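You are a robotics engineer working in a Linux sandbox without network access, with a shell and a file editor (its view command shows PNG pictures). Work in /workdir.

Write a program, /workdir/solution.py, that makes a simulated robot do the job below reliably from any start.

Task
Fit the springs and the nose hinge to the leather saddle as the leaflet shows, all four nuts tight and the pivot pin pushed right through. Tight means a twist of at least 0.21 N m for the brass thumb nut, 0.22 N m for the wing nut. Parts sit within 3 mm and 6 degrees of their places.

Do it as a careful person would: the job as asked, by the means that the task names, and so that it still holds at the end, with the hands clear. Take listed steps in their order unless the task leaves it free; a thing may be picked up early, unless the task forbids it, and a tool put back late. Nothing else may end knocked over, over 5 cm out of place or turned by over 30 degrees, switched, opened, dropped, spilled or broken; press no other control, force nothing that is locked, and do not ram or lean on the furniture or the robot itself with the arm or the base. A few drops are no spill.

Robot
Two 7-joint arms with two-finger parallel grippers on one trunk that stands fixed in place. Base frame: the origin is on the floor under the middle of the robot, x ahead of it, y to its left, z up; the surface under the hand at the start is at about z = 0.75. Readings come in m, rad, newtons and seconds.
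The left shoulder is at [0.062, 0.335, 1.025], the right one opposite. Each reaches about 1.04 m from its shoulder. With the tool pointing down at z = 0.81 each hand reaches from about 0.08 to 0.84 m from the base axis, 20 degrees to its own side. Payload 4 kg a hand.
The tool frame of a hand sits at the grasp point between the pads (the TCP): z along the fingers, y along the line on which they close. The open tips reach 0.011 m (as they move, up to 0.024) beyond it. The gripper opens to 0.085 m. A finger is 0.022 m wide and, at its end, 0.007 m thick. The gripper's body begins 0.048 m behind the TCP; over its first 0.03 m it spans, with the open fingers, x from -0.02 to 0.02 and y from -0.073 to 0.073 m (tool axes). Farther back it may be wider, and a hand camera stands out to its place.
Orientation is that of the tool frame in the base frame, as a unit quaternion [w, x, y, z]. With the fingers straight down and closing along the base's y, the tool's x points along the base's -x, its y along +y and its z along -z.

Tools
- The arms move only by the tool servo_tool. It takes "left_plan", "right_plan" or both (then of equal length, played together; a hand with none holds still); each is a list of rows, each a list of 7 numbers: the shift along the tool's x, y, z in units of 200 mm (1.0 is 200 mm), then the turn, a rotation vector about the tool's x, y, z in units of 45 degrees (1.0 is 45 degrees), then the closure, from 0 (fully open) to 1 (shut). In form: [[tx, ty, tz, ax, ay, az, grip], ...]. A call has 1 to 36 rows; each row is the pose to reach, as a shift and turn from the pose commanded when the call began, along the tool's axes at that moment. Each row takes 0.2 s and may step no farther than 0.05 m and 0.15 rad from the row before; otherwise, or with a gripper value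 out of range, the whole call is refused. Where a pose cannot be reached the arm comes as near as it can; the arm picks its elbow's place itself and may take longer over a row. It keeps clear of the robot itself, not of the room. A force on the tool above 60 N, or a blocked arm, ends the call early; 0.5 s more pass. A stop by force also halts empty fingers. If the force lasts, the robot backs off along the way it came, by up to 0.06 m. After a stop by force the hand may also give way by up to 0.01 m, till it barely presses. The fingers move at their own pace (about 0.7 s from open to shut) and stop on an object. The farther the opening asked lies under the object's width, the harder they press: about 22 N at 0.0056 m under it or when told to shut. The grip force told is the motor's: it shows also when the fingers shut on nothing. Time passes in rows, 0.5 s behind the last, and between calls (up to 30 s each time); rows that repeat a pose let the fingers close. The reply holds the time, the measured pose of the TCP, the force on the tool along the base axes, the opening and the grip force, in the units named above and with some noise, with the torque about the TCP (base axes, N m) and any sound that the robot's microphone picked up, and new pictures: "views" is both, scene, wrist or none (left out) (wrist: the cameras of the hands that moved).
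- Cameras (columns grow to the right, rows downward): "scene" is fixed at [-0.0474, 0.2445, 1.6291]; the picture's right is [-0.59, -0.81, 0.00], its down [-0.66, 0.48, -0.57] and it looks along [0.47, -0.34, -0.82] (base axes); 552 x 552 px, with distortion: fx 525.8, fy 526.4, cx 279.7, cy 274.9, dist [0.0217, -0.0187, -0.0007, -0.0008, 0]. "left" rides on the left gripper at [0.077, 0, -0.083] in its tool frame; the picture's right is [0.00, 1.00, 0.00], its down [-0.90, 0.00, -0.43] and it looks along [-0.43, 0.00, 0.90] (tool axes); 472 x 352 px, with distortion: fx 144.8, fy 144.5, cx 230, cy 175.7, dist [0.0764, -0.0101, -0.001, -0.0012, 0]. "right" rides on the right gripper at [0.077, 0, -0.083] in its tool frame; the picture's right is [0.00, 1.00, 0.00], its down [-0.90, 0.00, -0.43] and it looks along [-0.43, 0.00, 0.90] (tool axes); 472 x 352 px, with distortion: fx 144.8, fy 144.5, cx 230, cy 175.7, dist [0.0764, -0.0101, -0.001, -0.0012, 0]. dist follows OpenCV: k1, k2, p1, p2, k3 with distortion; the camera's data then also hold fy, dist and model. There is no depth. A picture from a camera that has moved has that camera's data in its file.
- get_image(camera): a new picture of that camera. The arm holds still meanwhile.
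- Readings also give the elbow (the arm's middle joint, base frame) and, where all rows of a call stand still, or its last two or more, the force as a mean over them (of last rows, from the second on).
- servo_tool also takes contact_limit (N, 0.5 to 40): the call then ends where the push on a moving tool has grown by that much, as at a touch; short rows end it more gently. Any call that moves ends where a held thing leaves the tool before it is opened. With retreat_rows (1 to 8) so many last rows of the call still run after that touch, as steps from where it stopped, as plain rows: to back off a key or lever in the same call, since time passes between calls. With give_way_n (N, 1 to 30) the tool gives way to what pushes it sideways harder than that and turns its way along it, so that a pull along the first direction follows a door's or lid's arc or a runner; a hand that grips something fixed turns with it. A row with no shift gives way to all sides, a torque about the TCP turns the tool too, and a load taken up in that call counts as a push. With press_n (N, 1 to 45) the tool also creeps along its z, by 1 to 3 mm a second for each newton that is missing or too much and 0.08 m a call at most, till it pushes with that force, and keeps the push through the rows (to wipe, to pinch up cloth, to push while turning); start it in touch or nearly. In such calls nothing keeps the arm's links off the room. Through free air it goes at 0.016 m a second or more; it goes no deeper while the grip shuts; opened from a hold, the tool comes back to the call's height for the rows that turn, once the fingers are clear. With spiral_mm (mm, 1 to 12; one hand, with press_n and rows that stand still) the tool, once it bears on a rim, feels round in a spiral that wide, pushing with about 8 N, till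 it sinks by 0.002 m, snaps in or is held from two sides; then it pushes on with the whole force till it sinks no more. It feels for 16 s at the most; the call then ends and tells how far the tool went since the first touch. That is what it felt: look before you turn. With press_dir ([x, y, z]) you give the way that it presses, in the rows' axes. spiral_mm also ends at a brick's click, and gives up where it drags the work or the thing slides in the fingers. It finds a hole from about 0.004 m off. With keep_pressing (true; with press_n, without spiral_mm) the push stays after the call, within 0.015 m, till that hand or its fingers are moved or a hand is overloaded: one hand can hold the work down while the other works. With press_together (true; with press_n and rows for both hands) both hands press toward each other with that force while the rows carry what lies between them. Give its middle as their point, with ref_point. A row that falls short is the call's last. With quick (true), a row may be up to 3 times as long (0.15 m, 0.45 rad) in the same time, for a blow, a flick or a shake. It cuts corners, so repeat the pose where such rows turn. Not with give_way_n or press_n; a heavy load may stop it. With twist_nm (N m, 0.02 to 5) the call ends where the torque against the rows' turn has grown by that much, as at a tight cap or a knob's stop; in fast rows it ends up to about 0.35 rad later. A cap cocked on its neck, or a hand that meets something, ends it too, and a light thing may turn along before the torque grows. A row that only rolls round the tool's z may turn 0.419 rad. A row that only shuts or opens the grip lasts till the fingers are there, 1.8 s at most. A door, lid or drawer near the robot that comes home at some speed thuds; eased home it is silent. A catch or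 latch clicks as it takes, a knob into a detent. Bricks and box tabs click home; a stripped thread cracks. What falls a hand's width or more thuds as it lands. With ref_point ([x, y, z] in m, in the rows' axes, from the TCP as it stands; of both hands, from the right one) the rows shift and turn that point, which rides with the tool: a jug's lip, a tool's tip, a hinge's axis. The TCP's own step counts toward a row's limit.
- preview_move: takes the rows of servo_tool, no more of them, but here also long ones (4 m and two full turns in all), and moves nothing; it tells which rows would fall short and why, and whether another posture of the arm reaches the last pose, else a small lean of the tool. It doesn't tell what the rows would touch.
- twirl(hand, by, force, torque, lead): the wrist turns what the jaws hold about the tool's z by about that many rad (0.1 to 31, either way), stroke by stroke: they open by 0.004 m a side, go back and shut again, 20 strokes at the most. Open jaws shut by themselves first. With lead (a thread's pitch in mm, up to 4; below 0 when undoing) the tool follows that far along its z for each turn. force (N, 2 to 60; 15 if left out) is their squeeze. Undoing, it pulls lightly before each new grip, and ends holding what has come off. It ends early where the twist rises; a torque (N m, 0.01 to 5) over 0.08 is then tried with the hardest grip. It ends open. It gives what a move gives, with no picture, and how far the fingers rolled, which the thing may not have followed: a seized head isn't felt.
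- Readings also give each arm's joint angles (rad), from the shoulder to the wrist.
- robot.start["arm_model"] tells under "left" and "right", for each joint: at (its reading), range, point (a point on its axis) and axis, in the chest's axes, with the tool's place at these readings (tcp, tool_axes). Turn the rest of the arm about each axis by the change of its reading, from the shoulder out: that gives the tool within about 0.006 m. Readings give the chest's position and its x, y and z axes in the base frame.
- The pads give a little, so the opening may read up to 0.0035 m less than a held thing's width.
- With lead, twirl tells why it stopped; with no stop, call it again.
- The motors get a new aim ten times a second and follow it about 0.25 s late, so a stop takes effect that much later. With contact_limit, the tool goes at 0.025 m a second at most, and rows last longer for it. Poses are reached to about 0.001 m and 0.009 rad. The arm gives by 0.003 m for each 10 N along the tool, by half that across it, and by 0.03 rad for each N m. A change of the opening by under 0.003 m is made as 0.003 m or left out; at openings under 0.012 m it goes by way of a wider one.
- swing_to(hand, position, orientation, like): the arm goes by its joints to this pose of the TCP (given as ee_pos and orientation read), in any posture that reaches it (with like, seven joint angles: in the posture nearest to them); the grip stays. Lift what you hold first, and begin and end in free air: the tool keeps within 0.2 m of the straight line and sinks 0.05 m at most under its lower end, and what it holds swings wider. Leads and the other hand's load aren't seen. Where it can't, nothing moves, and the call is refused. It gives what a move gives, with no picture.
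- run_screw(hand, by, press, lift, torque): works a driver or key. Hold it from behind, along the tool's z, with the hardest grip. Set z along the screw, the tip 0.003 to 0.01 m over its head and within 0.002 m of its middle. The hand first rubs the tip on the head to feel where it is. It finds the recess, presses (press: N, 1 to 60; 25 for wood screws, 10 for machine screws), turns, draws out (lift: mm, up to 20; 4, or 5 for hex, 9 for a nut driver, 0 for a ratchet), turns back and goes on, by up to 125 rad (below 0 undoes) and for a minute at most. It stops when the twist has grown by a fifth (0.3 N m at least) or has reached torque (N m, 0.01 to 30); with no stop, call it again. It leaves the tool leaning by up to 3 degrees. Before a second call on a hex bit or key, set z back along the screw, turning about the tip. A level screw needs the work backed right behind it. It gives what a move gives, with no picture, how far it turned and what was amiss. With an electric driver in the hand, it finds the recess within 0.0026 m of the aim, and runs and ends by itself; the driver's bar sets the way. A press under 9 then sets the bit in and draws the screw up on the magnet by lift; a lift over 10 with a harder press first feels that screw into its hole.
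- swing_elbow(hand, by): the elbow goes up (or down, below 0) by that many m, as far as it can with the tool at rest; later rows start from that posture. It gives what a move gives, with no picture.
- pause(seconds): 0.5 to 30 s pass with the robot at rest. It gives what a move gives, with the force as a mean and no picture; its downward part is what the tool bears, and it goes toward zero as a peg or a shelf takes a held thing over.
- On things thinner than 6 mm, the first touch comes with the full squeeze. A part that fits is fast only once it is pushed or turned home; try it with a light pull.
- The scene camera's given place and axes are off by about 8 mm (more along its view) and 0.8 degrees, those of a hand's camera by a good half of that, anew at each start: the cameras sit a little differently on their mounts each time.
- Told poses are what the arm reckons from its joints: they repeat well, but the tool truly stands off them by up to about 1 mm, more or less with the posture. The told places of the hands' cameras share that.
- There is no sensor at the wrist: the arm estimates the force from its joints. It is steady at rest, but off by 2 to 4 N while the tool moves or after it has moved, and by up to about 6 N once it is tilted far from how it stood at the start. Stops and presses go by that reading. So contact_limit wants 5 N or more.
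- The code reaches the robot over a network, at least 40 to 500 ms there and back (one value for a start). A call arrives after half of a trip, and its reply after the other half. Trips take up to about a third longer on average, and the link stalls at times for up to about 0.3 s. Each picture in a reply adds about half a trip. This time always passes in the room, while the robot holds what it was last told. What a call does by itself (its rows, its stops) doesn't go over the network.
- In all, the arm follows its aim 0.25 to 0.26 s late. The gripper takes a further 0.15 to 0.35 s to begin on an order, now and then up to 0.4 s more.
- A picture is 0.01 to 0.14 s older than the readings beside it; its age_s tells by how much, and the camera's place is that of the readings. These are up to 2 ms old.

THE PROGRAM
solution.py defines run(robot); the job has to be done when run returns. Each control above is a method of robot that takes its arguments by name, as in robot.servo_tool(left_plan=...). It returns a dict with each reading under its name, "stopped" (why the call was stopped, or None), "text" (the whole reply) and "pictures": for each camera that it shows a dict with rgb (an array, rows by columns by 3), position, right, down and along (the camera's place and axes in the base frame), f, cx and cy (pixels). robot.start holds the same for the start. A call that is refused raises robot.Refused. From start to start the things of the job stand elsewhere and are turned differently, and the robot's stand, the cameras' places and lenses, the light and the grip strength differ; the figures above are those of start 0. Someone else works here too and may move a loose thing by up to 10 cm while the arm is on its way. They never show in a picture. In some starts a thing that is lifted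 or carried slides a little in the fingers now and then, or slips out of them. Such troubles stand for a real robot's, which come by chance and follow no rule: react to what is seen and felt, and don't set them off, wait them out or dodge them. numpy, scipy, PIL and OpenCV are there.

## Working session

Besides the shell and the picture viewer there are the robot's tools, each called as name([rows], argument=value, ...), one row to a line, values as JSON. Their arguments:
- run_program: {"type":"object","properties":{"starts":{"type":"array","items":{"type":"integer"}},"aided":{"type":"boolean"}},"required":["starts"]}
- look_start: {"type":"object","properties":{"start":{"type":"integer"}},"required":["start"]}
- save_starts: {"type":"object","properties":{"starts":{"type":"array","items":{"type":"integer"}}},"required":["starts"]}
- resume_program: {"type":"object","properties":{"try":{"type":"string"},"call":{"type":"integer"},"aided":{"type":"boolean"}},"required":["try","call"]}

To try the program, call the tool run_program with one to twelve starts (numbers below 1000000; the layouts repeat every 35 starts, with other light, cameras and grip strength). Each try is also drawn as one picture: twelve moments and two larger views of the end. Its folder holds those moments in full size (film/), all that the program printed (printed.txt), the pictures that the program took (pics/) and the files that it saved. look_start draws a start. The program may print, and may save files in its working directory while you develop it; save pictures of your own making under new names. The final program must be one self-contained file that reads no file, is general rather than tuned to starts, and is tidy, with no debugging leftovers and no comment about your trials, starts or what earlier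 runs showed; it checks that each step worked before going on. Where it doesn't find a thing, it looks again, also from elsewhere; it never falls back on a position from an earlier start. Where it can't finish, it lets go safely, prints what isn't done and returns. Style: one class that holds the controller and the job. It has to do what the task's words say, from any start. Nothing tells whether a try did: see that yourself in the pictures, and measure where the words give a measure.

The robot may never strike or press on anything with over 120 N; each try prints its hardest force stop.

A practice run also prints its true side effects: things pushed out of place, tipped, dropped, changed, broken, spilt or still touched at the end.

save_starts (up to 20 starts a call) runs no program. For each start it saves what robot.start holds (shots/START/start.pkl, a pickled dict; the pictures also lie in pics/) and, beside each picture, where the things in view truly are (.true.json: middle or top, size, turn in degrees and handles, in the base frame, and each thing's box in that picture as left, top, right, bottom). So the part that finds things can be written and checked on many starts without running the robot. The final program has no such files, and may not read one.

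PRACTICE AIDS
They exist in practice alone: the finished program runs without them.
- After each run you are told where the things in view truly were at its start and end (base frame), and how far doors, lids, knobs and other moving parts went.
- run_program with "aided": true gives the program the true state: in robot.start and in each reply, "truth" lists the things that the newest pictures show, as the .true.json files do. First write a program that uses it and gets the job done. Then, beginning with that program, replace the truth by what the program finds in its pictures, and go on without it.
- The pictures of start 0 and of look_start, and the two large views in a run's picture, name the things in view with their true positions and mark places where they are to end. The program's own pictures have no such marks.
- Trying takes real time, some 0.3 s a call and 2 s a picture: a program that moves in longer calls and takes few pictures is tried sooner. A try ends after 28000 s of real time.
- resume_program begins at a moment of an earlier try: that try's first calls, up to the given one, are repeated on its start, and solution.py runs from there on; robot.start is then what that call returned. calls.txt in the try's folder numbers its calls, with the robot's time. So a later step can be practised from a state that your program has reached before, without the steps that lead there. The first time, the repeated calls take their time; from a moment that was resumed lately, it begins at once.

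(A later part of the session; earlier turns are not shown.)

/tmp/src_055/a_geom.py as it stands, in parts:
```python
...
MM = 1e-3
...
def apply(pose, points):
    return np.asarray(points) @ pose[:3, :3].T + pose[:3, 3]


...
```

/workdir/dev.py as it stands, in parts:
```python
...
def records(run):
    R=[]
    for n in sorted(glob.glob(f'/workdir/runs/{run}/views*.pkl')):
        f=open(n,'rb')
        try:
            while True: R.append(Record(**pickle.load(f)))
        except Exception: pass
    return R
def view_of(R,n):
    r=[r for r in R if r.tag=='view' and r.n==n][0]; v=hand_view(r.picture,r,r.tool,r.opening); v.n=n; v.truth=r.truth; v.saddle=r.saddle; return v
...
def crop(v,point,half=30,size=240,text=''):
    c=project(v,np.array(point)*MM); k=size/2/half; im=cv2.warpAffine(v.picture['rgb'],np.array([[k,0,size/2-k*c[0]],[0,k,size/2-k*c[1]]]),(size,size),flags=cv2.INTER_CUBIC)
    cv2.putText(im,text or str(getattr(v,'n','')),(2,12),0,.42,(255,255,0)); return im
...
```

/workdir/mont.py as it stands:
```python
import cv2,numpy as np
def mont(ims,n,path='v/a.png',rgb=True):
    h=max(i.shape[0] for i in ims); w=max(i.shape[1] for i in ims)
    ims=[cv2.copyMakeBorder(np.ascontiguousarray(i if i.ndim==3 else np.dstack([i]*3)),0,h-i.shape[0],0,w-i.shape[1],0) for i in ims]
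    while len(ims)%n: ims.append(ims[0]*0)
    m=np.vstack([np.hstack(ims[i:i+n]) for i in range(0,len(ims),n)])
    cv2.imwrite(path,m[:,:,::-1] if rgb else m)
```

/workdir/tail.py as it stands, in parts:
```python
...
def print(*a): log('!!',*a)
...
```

```bash
cd /workdir && cat src/b_parts.py; cat tail.py; cat > /tmp/r1.py <<'E'
exec(open('/workdir/dev.py').read())
R=records('055_start187')
ims=[]
for n in (17,18,19,20,25,26,31,32):
    v=view_of(R,n); im=cv2.resize(v.picture['rgb'],None,fx=1,fy=1); cv2.putText(im,str(n),(2,12),0,.5,(255,255,0)); ims.append(im)
mont(ims,3)
E
python /tmp/r1.py
```

```text
# ---------------------------------------------------------------- the kit

COLOURS = ['iron', 'steel', 'leather', 'red', 'brass', 'wood']


def patch(low, high, first=0, last=0):
    """Points (mm, across and up) at which a pad can bear on a part."""
    across, up = np.meshgrid(np.linspace(first, last, 1 + int(last - first) // 3), np.linspace(low, high, 12))
    return np.c_[across.ravel(), np.zeros(across.size), up.ravel()] * MM


def grip(width, bearing, floor=-99, spins=range(0, 360, 15), frame=np.eye(4), least=None, cost=0):
    """A way to hold a part: spins are turns about its upright, floor is how low the pads may reach on it.

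    Least is given where the part may turn between the pads to that smaller width.
    """
    return Record(width=width * MM, bearing=bearing, floor=floor * MM, spins=spins, frame=frame, cost=cost,
                  sure=least is None, least=(least or width) * MM, placings=None)


def kind(name, colour, pieces, marks=(), grips=(), period=0, reversible=False, rests=(), lean=0, spacing=2.0):
    """A sort of part, drawn as it is fitted, with its origin underneath.

    It looks the same after a turn by period about its upright (0: after any turn).
    Rests are the attitudes other than upright in which it can lie. Let go with no more than lean, it rights itself.
    """
    body = solid(pieces, marks, spacing)
    corners = np.vstack(body.pieces)
    middle = (corners.min(0) + corners.max(0)) / 2
    return Record(name=name, colour=COLOURS.index(colour), body=body, grips=grips, period=period, reversible=reversible,
                  rests=[np.eye(4), *rests], lean=lean, corners=corners, middle=middle,
                  radius=np.linalg.norm(corners - middle, axis=1).max())


ON_SIDE, ON_EDGE, ON_HEAD = turn(Y, 90), turn(X, 90), turn(Y, 180)
WING = np.array([(6, 1.7), (12, 2.8), (19, 11.3), (19, 17.6), (16.7, 21), (11.3, 20.5), (6, 9.5)])
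EAR = plate(-66.3, -40.9, 0, 28, 0, 3)

WASHER = kind('leather washer', 'leather', [rod(13.75, 0, 6)], bore(4.7, 0, 6),
              [grip(28.1, patch(0, 6))], reversible=True, rests=[turn(Y, 25), ON_SIDE], lean=35)
SPACER = kind('spacer', 'steel', [rod(8.2, 0, 11)], bore(4.7, 0, 11),
              [grip(16.5, patch(0, 11)), grip(11.3, patch(-7, 7, -7, 7), spins=(0, 180), frame=shift(5.5 * MM * Z) @ ON_EDGE)],
              reversible=True, rests=[ON_SIDE], lean=33)
HINGE = kind('nose hinge', 'iron',
             [prism(plate(-70.2, 73.4, -18.7, 18.7, 4, 4), 0, 4), prism(EAR, 14.6, 18.6, 1), prism(EAR, -18.6, -14.6, 1),
              prism(plate(-70.2, -66.6, -14, 14), 1, 7), prism(plate(-41.2, -38, -14, 14), 1, 7)],
             bore(4.7, 0, 4) + bore(4.7, 0, 4, at=(55.6, 0))
             + bore(4.6, 14.6, 18.6, 1, (-53.6, 16.4)) + bore(4.6, -18.6, -14.6, 1, (-53.6, 16.4)),
             [grip(38, patch(0, 4, x - 9, x + 9), -8, (0, 180)) for x in (-10, 15)]
             + [grip(37.6, patch(6, 26, -61, -43), 2, (0, 180), cost=25)],
             period=360, rests=[ON_EDGE, turn(X, -90), turn(Y, 168)])
WING_NUT = kind('wing nut', 'steel', [rod(8.3, 0, 10.2), prism(WING, -1.8, 1.8, 0), prism(WING * [-1, 1], -1.8, 1.8, 0)],
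                bore(4, 0, 10.2),
                [grip(16.5, patch(2, 10), 2, (90, 270)), grip(38, patch(10, 18, -6, 6), spins=(0, 180), least=16, cost=20),
                 grip(21, patch(-9, 9, -6, 6), spins=(0, 180), frame=shift(10.5 * MM * Z) @ ON_EDGE, least=14, cost=20)],
                period=180, lean=27,
                rests=[turn(Y, pitch) @ turn(Z, roll) for pitch in (90, 55) for roll in (0, 25, -25)] + [turn(Y, 125), ON_HEAD])
BLOCK = kind('pivot block', 'red',
             [prism(plate(-11.85, 11.85, 0, 23.8, 3.8, 3.8), -13.1, 13.1, 0),
              prism(plate(-11.85, 11.85, 21, 53.8, 0, 4), -3.7, 3.7, 0)],
             bore(4.6, -13.1, 13.1, 0, (0, 12)) + bore(4.6, -3.7, 3.7, 0, (0, 43)),
             [grip(23.9, patch(31, 50, -3, 3), 27, (0, 180), cost=12), grip(8, patch(31, 50, -9, 9), 27, (90, 270))],
             period=180, rests=[ON_SIDE, ON_EDGE, turn(Y, 107)], lean=6)
PIN = kind('pivot pin', 'iron', [np.vstack([rod(3.9, 3, 49), rod(2.7, 0, 3)]), rod(8.3, 48, 67)], [],
           [grip(16.7, patch(49.5, 67), 49.5)], rests=[ON_SIDE])
SPRING = kind('spring', 'steel', [np.vstack([rod(17.8, 2.5, 63.5), rod(15.8, 0, 66)])],
              bore(14, 0, 66) + coil(17.8, 6, 60, 8.8, 3),
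              [grip(37.6, patch(42, 62), 15)], reversible=True, rests=[ON_SIDE, turn(Y, 60)], lean=6)
CUP = kind('spring cup', 'iron', [rod(20.5, 7, 14), rod(11.5, 0, 8)], bore(4.7, 0, 14),
           [grip(41.2, patch(7, 14))], rests=[ON_SIDE, ON_HEAD, turn(Y, 30)], lean=20)
BAR = kind('cross bar', 'iron',
           [prism(plate(-93.8, 93.8, -13.8, 13.8, 4, 4), 0, 5), prism(plate(-13.8, 13.8, 1, 31.5, 0, 3), -3.9, 3.9, 0)],
           bore(4.8, 0, 5, at=(-75, 0)) + bore(4.8, 0, 5, at=(75, 0)) + bore(4.4, -3.9, 3.9, 0, (0, 20.5)),
           [grip(8, patch(10, 28, -9, 9), 7, (90, 270))], period=180, rests=[ON_EDGE, turn(Y, 163)])
THUMB_NUT = kind('thumb nut', 'brass', [rod(13.2, 5, 14.6), rod(8.5, 0, 6)], bore(4, 0, 14.6),
                 [grip(27.7, patch(5, 15), 3)], rests=[ON_SIDE, ON_HEAD, turn(Y, 40)], lean=20)
PROPPED = WASHER, HINGE, PIN, BAR

BOARD = kind('board', 'wood', [prism(plate(-140, 140, -110, 110), 0, 10)], period=180, spacing=8)
RAILS = kind('rails', 'wood', [prism(plate(x - 5, x + 5, y - half, y + half), 10, 18)
                               for x, y, half in ((-45, -74, 21), (65, -74, 21), (-75, -9, 23), (5, -9, 23))]
             + [prism(plate(88, 114, y - 5, y + 5), 10, 31) for y in (45, 70)], period=360)
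IN_CRADLE = shift(99 * MM, 78 * MM, 30 * MM) @ ON_EDGE
PEG = kind('peg', 'wood', [rod(8, 10, 17), rod(3, 16, 24)])
DECOY = kind('decoy', 'wood', [rod(8, 0, 2)])
LEAFLET = kind('leaflet', 'steel', [prism([(0, 0), (154, 266), (154, 0)], -212, 212, 1)], period=360, spacing=8)

# The saddle's origin is on the table under the middle between its long studs; x runs from the nose to the rear.
PLATE_TOP = 46 * MM
RIVETS = np.insert(np.array([
    (-207.9, -20.0), (-197.0, -31.2), (-173.2, -36.6), (-144.1, -42.5), (-111.9, -51.1), (-82.8, -68.5),
    (-58.1, -96.5), (-31.2, -116.8), (0.5, -123.2), (28.2, -116.4), (49.5, -96.6), (62.5, -67.4), (66.5, -29.8),
    (67.1, 10.0), (65.5, 49.7), (57.1, 83.1), (39.7, 108.1), (15.0, 121.5), (-16.1, 121.9), (-45.4, 108.5),
    (-70.0, 81.1), (-96.8, 58.4), (-128.3, 46.3), (-159.0, 39.1), (-186.8, 34.6), (-204.0, 26.2)]), 2, 46.95, 1) * MM
NOSE_STUDS, NOSE_STUD_TOP = [(-78, 0), (-133.7, 0)], 77.2
LONG_STUDS, LONG_STUD_TOP = [(0, -75), (0, 75)], 147
CLEVIS_X = -187.8
RIM = [(-221, 21), (-202, 41), (-144, 52), (-114, 62), (-90, 76), (-65, 104), (-36, 126), (0, 134), (33, 126), (59, 103),
       (72, 70), (77, 20)]
SADDLE = kind('saddle', 'leather',
              [np.vstack([prism([(x, side * (y - undercut)) for x, y in RIM[a:b] for side in (1, -1)], low, 46)
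                          for low, undercut in ((0, 14), (26, 0))]) for a, b in ((0, 4), (3, 5), (4, 12))]
              + [rod(4, 45, NOSE_STUD_TOP, at=stud) for stud in NOSE_STUDS]
              + [rod(radius, 45, top, at=stud) for stud in LONG_STUDS for radius, top in ((4, LONG_STUD_TOP), (21, 49))],
              period=360, spacing=8)

PITCH = 1.25 * MM
FIRST_TURN, ROLL_ROOM = 240, 295
STROKES = {'wing nut': (180, 43 * MM), 'thumb nut': (240, 36 * MM)}


def screwed(pose, degrees):
    """The pose of a nut after it has been turned down its thread."""
    return pose @ turn(Z, -degrees) @ shift(-PITCH * degrees / 360 * Z)


def thing_at(part_kind, pose):
    """A thing on the table, with what has been learnt while handling it."""
    return Record(kind=part_kind, pose=pose, loose=bool(part_kind.grips) or part_kind is LEAFLET,
                  lost=False, doubted=False, steady=False, tries=0, failed_picks=[])


def seat(part_kind, where, place, height, length, hold_for, attitude=np.eye(4), twist=0):
    """Where a part belongs. It goes in along its own downward direction over length, and is held for the first hold_for."""
    return Record(kind=part_kind, name=f'{part_kind.name} {where}', pose=shift(np.r_[place, height] * MM) @ attitude,
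                  length=length * MM, free_fall=(length - min(hold_for, length)) * MM, twist=twist,
                  steepest=46 if part_kind is SPRING else 31, filled=False, done=False,
                  part=None, arm=None, grasp=None, to_go=0, searches=0)


def leaflet_steps():
    """All seats, in the leaflet's order. The front wing nut comes first: the hinge turns less about that stud."""
    def on_nose(part_kind, height, hold_for=9, **extra):
        return [seat(part_kind, f'on the {which} nose stud', stud, height, NOSE_STUD_TOP - height, hold_for, **extra)
                for which, stud in zip(('rear', 'front'), NOSE_STUDS)]

    def on_rear(part_kind, height, hold_for=9, **extra):
        return [seat(part_kind, f'on the {which} long stud', stud, height, LONG_STUD_TOP - height, hold_for, **extra)
                for which, stud in zip(('right', 'left'), LONG_STUDS)]

    return [*on_nose(WASHER, 46.3), *on_nose(SPACER, 52.3),
            seat(HINGE, 'on the nose studs', NOSE_STUDS[1], 63.3, NOSE_STUD_TOP - 63.3, 12),
            *reversed(on_nose(WING_NUT, 67.5, 99, twist=0.22)),
            seat(BLOCK, 'in the clevis', (CLEVIS_X, 0), 67.5, 24, 23, turn(Z, 90)),
            seat(PIN, 'through the clevis', (CLEVIS_X, 29.3), 79.5, 48, 99, turn(X, 90)),
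            *on_rear(SPRING, 49.3, 99), *on_rear(CUP, 111, 20), *on_rear(WASHER, 125),
            seat(BAR, 'on the long studs', (0, 0), 131, LONG_STUD_TOP - 131, 12, turn(Z, 90)),
            *on_rear(THUMB_NUT, 136.1, 99, twist=0.21)]


# ================= development wrapper (not part of the final program)
import pickle, time, traceback, base64, os
FIRST=0
np.set_printoptions(suppress=True, linewidth=200, precision=1)
KINDS={k.name:k for k in list(globals().values()) if isinstance(k,Record) and hasattr(k,'grips')}
TN={'leather washer':'thick leather washer','spacer':'hinge spacer','spring':'coil spring','cross bar':'spring cross bar','thumb nut':'brass thumb nut'}
LOG=open('log.txt','w'); DEV=Record(calls=0,clock=0,truth=[],pics=0,t0=time.time()); _print=print
def log(*a): _print(f'{DEV.calls} {DEV.clock:.0f}',*a,file=LOG,flush=True)
def print(*a): log('!!',*a)
class Spy:
    def __init__(s,r): s.r=r; s.start=r.start; s.Refused=r.Refused
    def __getattr__(s,n):
        def call(**k):
            if time.time()-DEV.t0>7200: raise TimeoutError('dev time cap')
            DEV.calls+=1
            try: r=getattr(s.r,n)(**k)
            except s.Refused as e: log('  refused',n,*((np.degrees(DEV.last[k['hand']+'_joint angles']).round(),np.degrees(k['like']).round()) if 'like' in k else [e])); raise
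            DEV.clock=r.get('clock',DEV.clock)
            if 'left_ee_pos' in r: DEV.last=r
            if r.get('truth'): DEV.truth=r['truth']
            if r['stopped'] and "row's line" not in r['stopped']: log('  stop',n,r['stopped'][:150])
            if n=='twirl': log('  twirl',k['torque'],[l for l in r['text'].split('\n') if not l.startswith(('left','right','chest','clock'))])
            return r
        return call
def err(kind,pose):
    L=[t for t in DEV.truth if t['name']==TN.get(kind.name,kind.name)]; m=apply(pose,kind.middle)
    if not L: return ''
    t=min(L,key=lambda t:np.linalg.norm(t['centre']-m)); return f"err{(m-t['centre'])*1e3} truetilt {t.get('tilt')}"
DEV.f=open('views00.pkl','wb'); DEV.fn=0
def keep(tag,**k):
    if DEV.f.tell()>30e6: DEV.fn+=1; DEV.f=open(f'views{DEV.fn:02d}.pkl','wb')
    pickle.dump(dict(k,tag=tag,call=DEV.calls),DEV.f); DEV.f.flush()
_fit=fit; _pih=part_in_hand; _pin=pinpoint
def fit(kind,pose,views,slack,*a,**k):
    r=_fit(kind,pose,views,slack,*a,**k); who=traceback.extract_stack(limit=9); name=[w.name for w in who if w.name not in('<genexpr>','best_spin','fit')][-1]
    if name in('has_moved','is_seated','part_in_hand'):
        if name=='is_seated': log('  fit',name,f'{r.score:.2f}',step_between(pose@shift(kind.middle),r.pose@shift(kind.middle)),'pic',DEV.pics)
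        keep(name,kind=kind.name,guess=pose,pose=r.pose,score=r.score,pics=[v.n for v in views])
    return r
def part_in_hand(kind,pose,view):
    r=_pih(kind,pose,view); keep('inhand',kind=kind.name,guess=pose,pose=r,pics=[view.n],tool=view.tool)
    log('  inhand',None if r is None else np.r_[(apply(r,kind.middle)-apply(pose,kind.middle))@view.tool[:3,:3]*1e3,angle_between(r[:3,2],pose[:3,2])],'pic',DEV.pics); return r
def pinpoint(part,views,others):
    r=_pin(part,views,others); log('  pinpoint',part.kind.name,f'{r.score:.2f}',middle_of(r)*1e3,f'tilt {angle_between(r.pose[:3,2],Z):.0f} roll {np.degrees(np.arcsin(.9999*r.pose[2,1])):.0f}',err(r.kind,r.pose),'pic',DEV.pics)
    keep('pinpoint',kind=r.kind.name,guess=part.pose,pose=r.pose,score=r.score,pics=[v.n for v in views],others=[(t.kind.name,t.pose,t.loose) for t in others]); return r
class Dev(SaddleFitter):
    def look(s,arm):
        v=super().look(arm); DEV.pics+=1; v.n=DEV.pics
        keep('view',n=v.n,picture=v.picture,side=arm.side,mount=arm.mount,grey=arm.grey,tool=v.tool,opening=float(v.opening),saddle=arm.saddle,truth=DEV.truth); return v
    def survey(s):
        if STATE:
            st=pickle.loads(base64.b64decode(STATE)); s.outline=st['outline']; s.things=[thing_at(KINDS[n],p) for n,p in st['things']]
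            for a,d in zip(s.arms,st['arms']): vars(a).update(d)
            for seat in s.seats[:st['k']]: seat.filled=seat.done=True
            for seat,p in zip(s.seats,st.get('seats',[])): seat.pose=p
            if 'seats' not in st and st['k']==6: s.seats[5].pose,s.seats[6].pose=s.seats[6].pose,s.seats[5].pose
            for a in s.arms: s.look(a)
        else: super().survey()
        log('survey',len(s.things),[(a.saddle[:2,3]*1e3) for a in s.arms],f'real {time.time()-DEV.t0:.0f}')
    def prep(s):
        for n in range(22):
            L=[t for t in s.things if t.kind.grips and t.kind is not PIN and t.tries<7 and (t.lost or (abs(t.pose[2,2]) if t.kind.reversible else t.pose[2,2])<.97)]
            if not L: break
            t=L[0]; t.tries+=1; log('PREP',t.kind.name,t.tries)
            try:
                p=s.prepare(t,None,(0,0,30,-30)[t.tries%4])
                if abs(t.pose[2,2])<.99 or t.pose[2,2]<0 and not t.kind.reversible: s.carry_out(p) if p else s.free_up(t,None,0)
            except s.setbacks as e: print(e); s.withdraw()
    def take_stock(s,views):
        import fcntl
        with open(f'/tmp/stock{os.getpid()%2}.lock','w') as f: fcntl.flock(f,fcntl.LOCK_EX); super().take_stock(views)
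    def fill(s,seat):
        k=[x is seat for x in s.seats].index(True)
        if k<FIRST: return
        if seat.done: return
        pickle.dump(dict(k=k,calls=DEV.calls,clock=DEV.clock,outline=s.outline,seats=[x.pose for x in s.seats],things=[(t.kind.name,t.pose) for t in s.things],arms=[{n:v for n,v in vars(a).items() if n!='view'} for a in s.arms]),open(f'state{k}.pkl','wb'))
        if STOP==0: s.prep()
        if k>=STOP: raise RuntimeError('dev stop')
        log('SEAT',k,seat.name,f'real {time.time()-DEV.t0:.0f}'); super().fill(seat)
    def take(s,p):
        log('  plan',p.part.kind.name,p.arm.side,'seat' if p.seat else f'down {p.goal[:3,3]*1e3} {angle_between(p.goal[:3,2],Z):.0f}',f'tilt {angle_between(p.pick[:3,2],-Z):.0f}/{angle_between((p.goal@p.grasp)[:3,2],-Z):.0f} cost {p.cost:.0f} spare {p.spare*1e3:.0f} fall {p.fall*1e3:.0f} w{p.hold.width*1e3:.0f}')
        super().take(p); log('  held',f"{s.reading(p.arm,'grip_width')*1e3:.1f}",s.reading(p.arm,'gripper_force'))
    def push(s,arm,pose,*a,**k):
        c=DEV.calls; r=super().push(arm,pose,*a,**k); log('  push',traceback.extract_stack(limit=2)[0].name,f'short {r*1e3:.1f} calls {DEV.calls-c}',s.reading(arm,'contact_force')); return r
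    def track_saddle(s,arm,view):
        b=arm.saddle; super().track_saddle(arm,view); log('  saddle',step_between(b,arm.saddle)[[0,1,5]])
    def measure_clevis(s,spin):
        super().measure_clevis(spin); log('  clevis',s.seats[7].pose[:2,3]*1e3,f'{heading(s.seats[4].pose[:,0]):.1f}')
    def shove(s,arm,part): log('  !! SHOVE',part.kind.name); super().shove(arm,part)
    def wrench(s,arm):
        c=DEV.calls; r=super().wrench(arm); log('  wrench',r,DEV.calls-c,s.reading(arm,'moment')[2]); return r
def run(robot):
    try: Dev(Spy(robot)).work()
    except Exception: print(traceback.format_exc()[-900:])
    log('END',f'real {time.time()-DEV.t0:.0f}')
```

View /workdir/v/a.png

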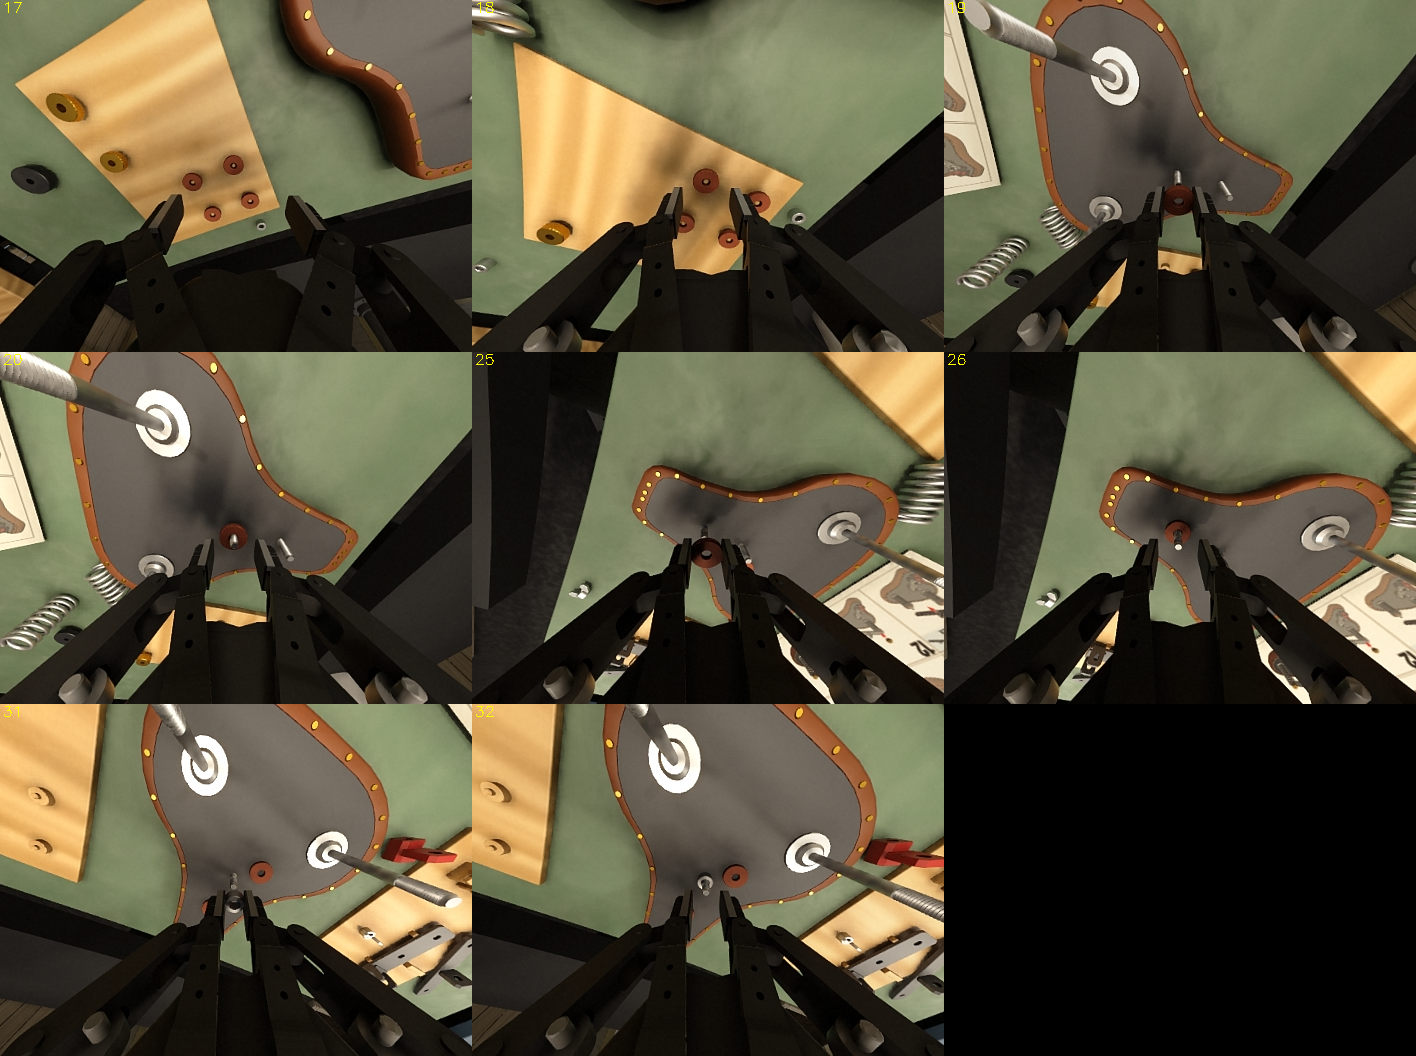

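```bash
cd /workdir && cat > /tmp/r1.py <<'E'
exec(open('/workdir/dev.py').read())
R=records('055_start187')
ims=[]
for n in range(19,33):
    v=view_of(R,n); p=apply(v.saddle,np.array([-78,0,55])*MM)/MM
    ims.append(crop(v,p,45,280))
    print(n,[ (np.array(t['centre'])*1e3).round(1).tolist()+[t.get('tilt')] for t in v.truth if 'washer' in t['name'] and t['centre'][2]>.79], p.round(1))
mont(ims,5)
E
python /tmp/r1.py; sed -n 60,75p runs/055_start187/calls.txt | cut -c1-200
```

```text
19 [[477.0, -70.0, 852.0, 0]] [477.7 -69.4 805. ]
20 [[478.0, -71.0, 814.0, 0]] [478.  -69.2 805. ]
21 [[497.0, -96.0, 804.0, 161]] [478.  -69.2 805. ]
22 [[497.0, -96.0, 804.0, 161]] [478.  -69.2 805. ]
23 [[497.0, -96.0, 804.0, 161]] [478.  -69.2 805. ]
24 [[497.0, -96.0, 804.0, 161]] [478.  -69.2 805. ]
25 [[497.0, -96.0, 804.0, 161]] [478.  -69.2 805. ]
26 [[498.0, -97.0, 799.0, 180], [421.0, -70.0, 799.0, 0]] [477.8 -70.2 805. ]
27 [[498.0, -97.0, 799.0, 180], [421.0, -70.0, 799.0, 0]] [477.8 -70.2 805. ]
28 [[498.0, -97.0, 799.0, 180], [421.0, -70.0, 799.0, 0]] [477.8 -70.2 805. ]
29 [[498.0, -97.0, 799.0, 180], [421.0, -70.0, 799.0, 0]] [477.8 -70.2 805. ]
30 [[498.0, -97.0, 799.0, 180], [421.0, -70.0, 799.0, 0]] [477.8 -70.2 805. ]
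31 [[498.0, -97.0, 799.0, 180], [421.0, -70.0, 799.0, 0]] [477.8 -70.2 805. ]
32 [[498.0, -97.0, 799.0, 180], [421.0, -70.0, 799.0, 0]] [477.8 -69.1 805. ]
60 154.6 s servo_tool
61 156.5 s servo_tool
62 158.0 s servo_tool
63 160.6 s swing_to
64 161.9 s servo_tool
65 162.2 s get_image
66 163.5 s servo_tool
67 171.5 s servo_tool
68 174.0 s servo_tool
69 175.4 s servo_tool
70 176.8 s servo_tool
71 177.0 s get_image
72 179.1 s servo_tool
73 182.6 s swing_to
74 184.0 s servo_tool
75 185.6 s servo_tool
```

View /workdir/v/a.png

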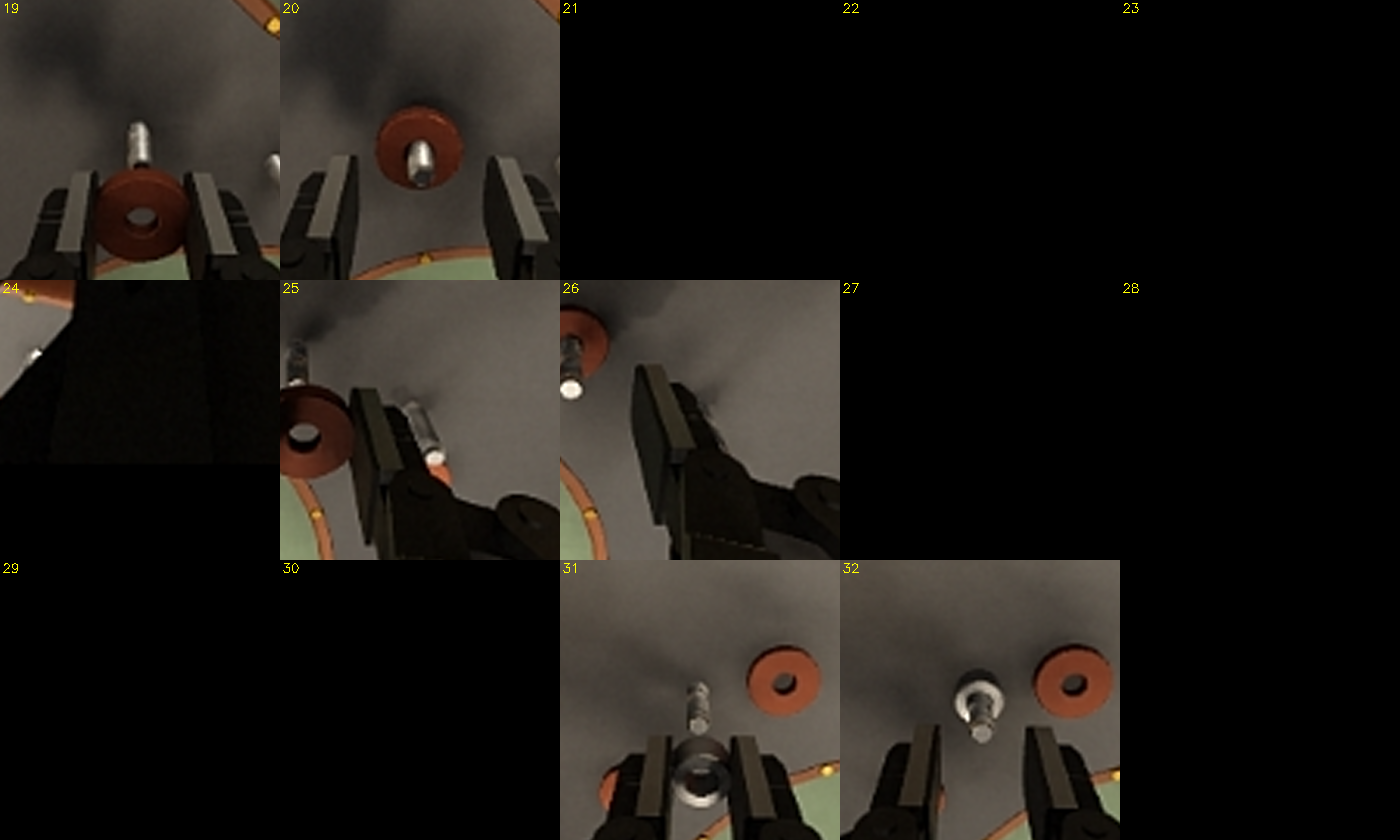

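```bash
cd /workdir; cat /tmp/pk.py; cat > solution.py <<'E'
import numpy as np
def run(robot):
    s=robot.start; print('start',s['left_ee_pos'],s['left_contact_force'],s['left_grip_width'])
    def show(tag):
        r=robot.get_image(camera='left')
        print(tag,[(t['centre'],t.get('tilt')) for t in r['truth'] if 'washer' in t['name'] and t['centre'][2]>.79])
    show('at')
    r=robot.servo_tool(left_plan=[[0,0,0,0,0,0,1-36.1/85]]); show('open')
    r=robot.servo_tool(left_plan=[[0,0,-k*.05,0,0,0,1-36.1/85] for k in (1,2,3)]); show('up')
    for i in range(8):
        robot.pause(seconds=.5); show(i)
E
grep -h "fit is_seated" runs/05[05]_start*/log.txt | wc -l
```

```text
import sys,glob,re
seat=int(sys.argv[1])
for b in sys.argv[2:]:
  for d in sorted(glob.glob(f'/workdir/runs/{b}_*')):
    try: L=open(d+'/log.txt').read().split('\n')
    except: continue
    on=False; out=[]; pk=[]
    for l in L:
        if 'SEAT ' in l: on=f'SEAT {seat} ' in l
        if not on: continue
        if 'push peck' in l: pk.append(float(l.split('short')[1].split()[0])); continue
        if pk: out.append(f'pecks {len(pk)} ({pk[0]:.0f}..{pk[-1]:.0f})'); pk=[]
        if 'inhand' in l: out.append(re.sub(r'\s+',' ',l.split('inhand')[1].split('pic')[0]))
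        if ' plan ' in l: out.append('T'+l.split('tilt ')[1].split()[0])
        if 'clevis [' in l: out.append('clevis'+re.sub(r'\s+',' ',l.split('clevis')[1]))
        if 'is_seated' in l: last=re.sub(r'\s+',' ',l.split('is_seated')[1].split('pic')[0]); out.append('S'+last) if not out or not out[-1].startswith('S') else None
    print(d.split('/')[-1][:3],d.split('start')[1],' '.join(out).replace('-0. ','0 ').replace('0. ','0 ')[:230])
523
```

resume_program(try="055_start187", call=68, aided=true)

```text
start 187: the program ran to its end; ended at 192 s after 21 calls; force stops 0; side effects: none; picture: runs/056_start187/film.png
truly, at the start (base frame, m): coil spring middle [0.629, 0.083, 0.768], turned 27.0 degrees; spring cup middle [0.527, 0.422, 0.757], turned 63.0 degrees; thick leather washer middle [0.44, 0.22, 0.77], turned -90.0 degrees; coil spring middle [0.716, 0.163, 0.784], turned 17.0 degrees; spring cup middle [0.719, 0.259, 0.757], turned 8.0 degrees; thick leather washer middle [0.44, 0.155, 0.77], turned -90.0 degrees; spring cross bar middle [0.493, -0.521, 0.775], turned -141.0 degrees; thick leather washer middle [0.375, 0.22, 0.77], turned -90.0 degrees; hinge spacer middle [0.664, 0.418, 0.755], turned -169.0 degrees; thick leather washer middle [0.375, 0.155, 0.77], turned -90.0 degrees; hinge spacer middle [0.308, 0.158, 0.755], turned -25.0 degrees; nose hinge middle [0.481, -0.41, 0.782], turned -93.0 degrees; pivot block middle [0.605, -0.25, 0.777], turned 34.0 degrees; pivot pin middle [0.619, -0.364, 0.78], turned -93.0 degrees; brass thumb nut middle [0.575, 0.297, 0.767], turned -90.0 degrees; brass thumb nut middle [0.507, 0.297, 0.767], turned -90.0 degrees
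truly, at the end (base frame, m): coil spring middle [0.629, 0.083, 0.768], turned 27.0 degrees; spring cup middle [0.527, 0.422, 0.757], turned 63.0 degrees; thick leather washer middle [0.44, 0.22, 0.77], turned -90.0 degrees; coil spring middle [0.716, 0.163, 0.784], turned 17.0 degrees; spring cup middle [0.719, 0.259, 0.757], turned 8.0 degrees; thick leather washer middle [0.478, -0.07, 0.799], turned -97.0 degrees; spring cross bar middle [0.493, -0.521, 0.775], turned -141.0 degrees; thick leather washer middle [0.375, 0.22, 0.77], turned -90.0 degrees; hinge spacer middle [0.664, 0.418, 0.755], turned -169.0 degrees; thick leather washer middle [0.375, 0.155, 0.77], turned -90.0 degrees; hinge spacer middle [0.308, 0.158, 0.755], turned -25.0 degrees; nose hinge middle [0.481, -0.41, 0.782], turned -93.0 degrees; pivot block middle [0.605, -0.25, 0.777], turned 34.0 degrees; pivot pin middle [0.619, -0.364, 0.78], turned -93.0 degrees; brass thumb nut middle [0.575, 0.297, 0.767], turned -90.0 degrees; brass thumb nut middle [0.507, 0.297, 0.767], turned -90.0 degrees
start [0.4777, -0.0703, 0.8226] [-2.1, -0.1, 0.3] 0.0255
at [([0.478, -0.07, 0.807], 1)]
open [([0.478, -0.07, 0.799], 0)]
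up [([0.478, -0.07, 0.799], 0)]
0 [([0.478, -0.07, 0.799], 0)]
1 [([0.478, -0.07, 0.799], 0)]
2 [([0.478, -0.07, 0.799], 0)]
3 [([0.478, -0.07, 0.799], 0)]
4 [([0.478, -0.07, 0.799], 0)]
5 [([0.478, -0.07, 0.799], 0)]
6 [([0.478, -0.07, 0.799], 0)]
7 [([0.478, -0.07, 0.799], 0)]
```

```bash
cd /workdir && cat > solution.py <<'E'
import numpy as np
def run(robot):
    s=robot.start; print('start',s.get('left_ee_pos'),s.get('left_contact_force'),s.get('left_grip_width'),s['clock'])
    def show(tag):
        r=robot.get_image(camera='left')
        print(tag,r.get('clock'),[(t['centre'],t.get('tilt')) for t in r['truth'] if 'washer' in t['name'] and t['centre'][2]>.79])
    for i in range(14): show(i)
E
```

```text
(no output)
```

resume_program(try="055_start187", call=69, aided=true)

```text
start 187: the program ran to its end; ended at 181 s after 14 calls; force stops 0; side effects: none; picture: runs/057_start187/film.png
truly, at the start (base frame, m): coil spring middle [0.629, 0.083, 0.768], turned 27.0 degrees; spring cup middle [0.527, 0.422, 0.757], turned 63.0 degrees; thick leather washer middle [0.44, 0.22, 0.77], turned -90.0 degrees; coil spring middle [0.716, 0.163, 0.784], turned 17.0 degrees; spring cup middle [0.719, 0.259, 0.757], turned 8.0 degrees; thick leather washer middle [0.44, 0.155, 0.77], turned -90.0 degrees; spring cross bar middle [0.493, -0.521, 0.775], turned -141.0 degrees; thick leather washer middle [0.375, 0.22, 0.77], turned -90.0 degrees; hinge spacer middle [0.664, 0.418, 0.755], turned -169.0 degrees; thick leather washer middle [0.375, 0.155, 0.77], turned -90.0 degrees; hinge spacer middle [0.308, 0.158, 0.755], turned -25.0 degrees; nose hinge middle [0.481, -0.41, 0.782], turned -93.0 degrees; pivot block middle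 [0.605, -0.25, 0.777], turned 34.0 degrees; pivot pin middle [0.619, -0.364, 0.78], turned -93.0 degrees; brass thumb nut middle [0.575, 0.297, 0.767], turned -90.0 degrees; brass thumb nut middle [0.507, 0.297, 0.767], turned -90.0 degrees
truly, at the end (base frame, m): coil spring middle [0.629, 0.083, 0.768], turned 27.0 degrees; spring cup middle [0.527, 0.422, 0.757], turned 63.0 degrees; thick leather washer middle [0.44, 0.22, 0.77], turned -90.0 degrees; coil spring middle [0.716, 0.163, 0.784], turned 17.0 degrees; spring cup middle [0.719, 0.259, 0.757], turned 8.0 degrees; thick leather washer middle [0.499, -0.09, 0.799], turned 79.0 degrees; spring cross bar middle [0.493, -0.521, 0.775], turned -141.0 degrees; thick leather washer middle [0.375, 0.22, 0.77], turned -90.0 degrees; hinge spacer middle [0.664, 0.418, 0.755], turned -169.0 degrees; thick leather washer middle [0.375, 0.155, 0.77], turned -90.0 degrees; hinge spacer middle [0.308, 0.158, 0.755], turned -25.0 degrees; nose hinge middle [0.481, -0.41, 0.782], turned -93.0 degrees; pivot block middle [0.605, -0.25, 0.777], turned 34.0 degrees; pivot pin middle [0.619, -0.364, 0.78], turned -93.0 degrees; brass thumb nut middle [0.575, 0.297, 0.767], turned -90.0 degrees; brass thumb nut middle [0.507, 0.297, 0.767], turned -90.0 degrees
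start [0.4776, -0.0706, 0.8227] [-2.0, -0.1, 0.2] 0.0369 175.4
0 None [([0.478, -0.071, 0.804], 0)]
1 None [([0.478, -0.071, 0.807], 0)]
2 None [([0.478, -0.071, 0.81], 0)]
3 None [([0.478, -0.071, 0.813], 0)]
4 None [([0.478, -0.071, 0.816], 0)]
5 None [([0.478, -0.071, 0.819], 0)]
6 None [([0.478, -0.071, 0.821], 0)]
7 None [([0.478, -0.071, 0.824], 0)]
8 None [([0.479, -0.072, 0.827], 16)]
9 None [([0.506, -0.089, 0.808], 136)]
10 None [([0.499, -0.09, 0.799], 180)]
11 None [([0.499, -0.09, 0.799], 180)]
12 None [([0.499, -0.09, 0.799], 180)]
13 None [([0.499, -0.09, 0.799], 180)]
```

resume_program(try="055_start187", call=70, aided=true)

```text
start 187: the program ran to its end; ended at 183 s after 14 calls; force stops 0; side effects: none; picture: runs/058_start187/film.png
truly, at the start (base frame, m): coil spring middle [0.629, 0.083, 0.768], turned 27.0 degrees; spring cup middle [0.527, 0.422, 0.757], turned 63.0 degrees; thick leather washer middle [0.44, 0.22, 0.77], turned -90.0 degrees; coil spring middle [0.716, 0.163, 0.784], turned 17.0 degrees; spring cup middle [0.719, 0.259, 0.757], turned 8.0 degrees; thick leather washer middle [0.44, 0.155, 0.77], turned -90.0 degrees; spring cross bar middle [0.493, -0.521, 0.775], turned -141.0 degrees; thick leather washer middle [0.375, 0.22, 0.77], turned -90.0 degrees; hinge spacer middle [0.664, 0.418, 0.755], turned -169.0 degrees; thick leather washer middle [0.375, 0.155, 0.77], turned -90.0 degrees; hinge spacer middle [0.308, 0.158, 0.755], turned -25.0 degrees; nose hinge middle [0.481, -0.41, 0.782], turned -93.0 degrees; pivot block middle [0.605, -0.25, 0.777], turned 34.0 degrees; pivot pin middle [0.619, -0.364, 0.78], turned -93.0 degrees; brass thumb nut middle [0.575, 0.297, 0.767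], turned -90.0 degrees; brass thumb nut middle [0.507, 0.297, 0.767], turned -90.0 degrees
truly, at the end (base frame, m): 
start [0.477, -0.0702, 0.8533] [-1.7, 0.7, -2.0] 0.0369 176.8
0 None [([0.478, -0.071, 0.814], 0)]
1 None [([0.478, -0.071, 0.817], 0)]
2 None [([0.478, -0.071, 0.82], 0)]
3 None [([0.478, -0.071, 0.823], 0)]
4 None [([0.478, -0.071, 0.826], 0)]
5 None [([0.496, -0.087, 0.809], 150)]
6 None []
7 None []
8 None []
9 None []
10 None []
11 None []
12 None []
13 None []
```

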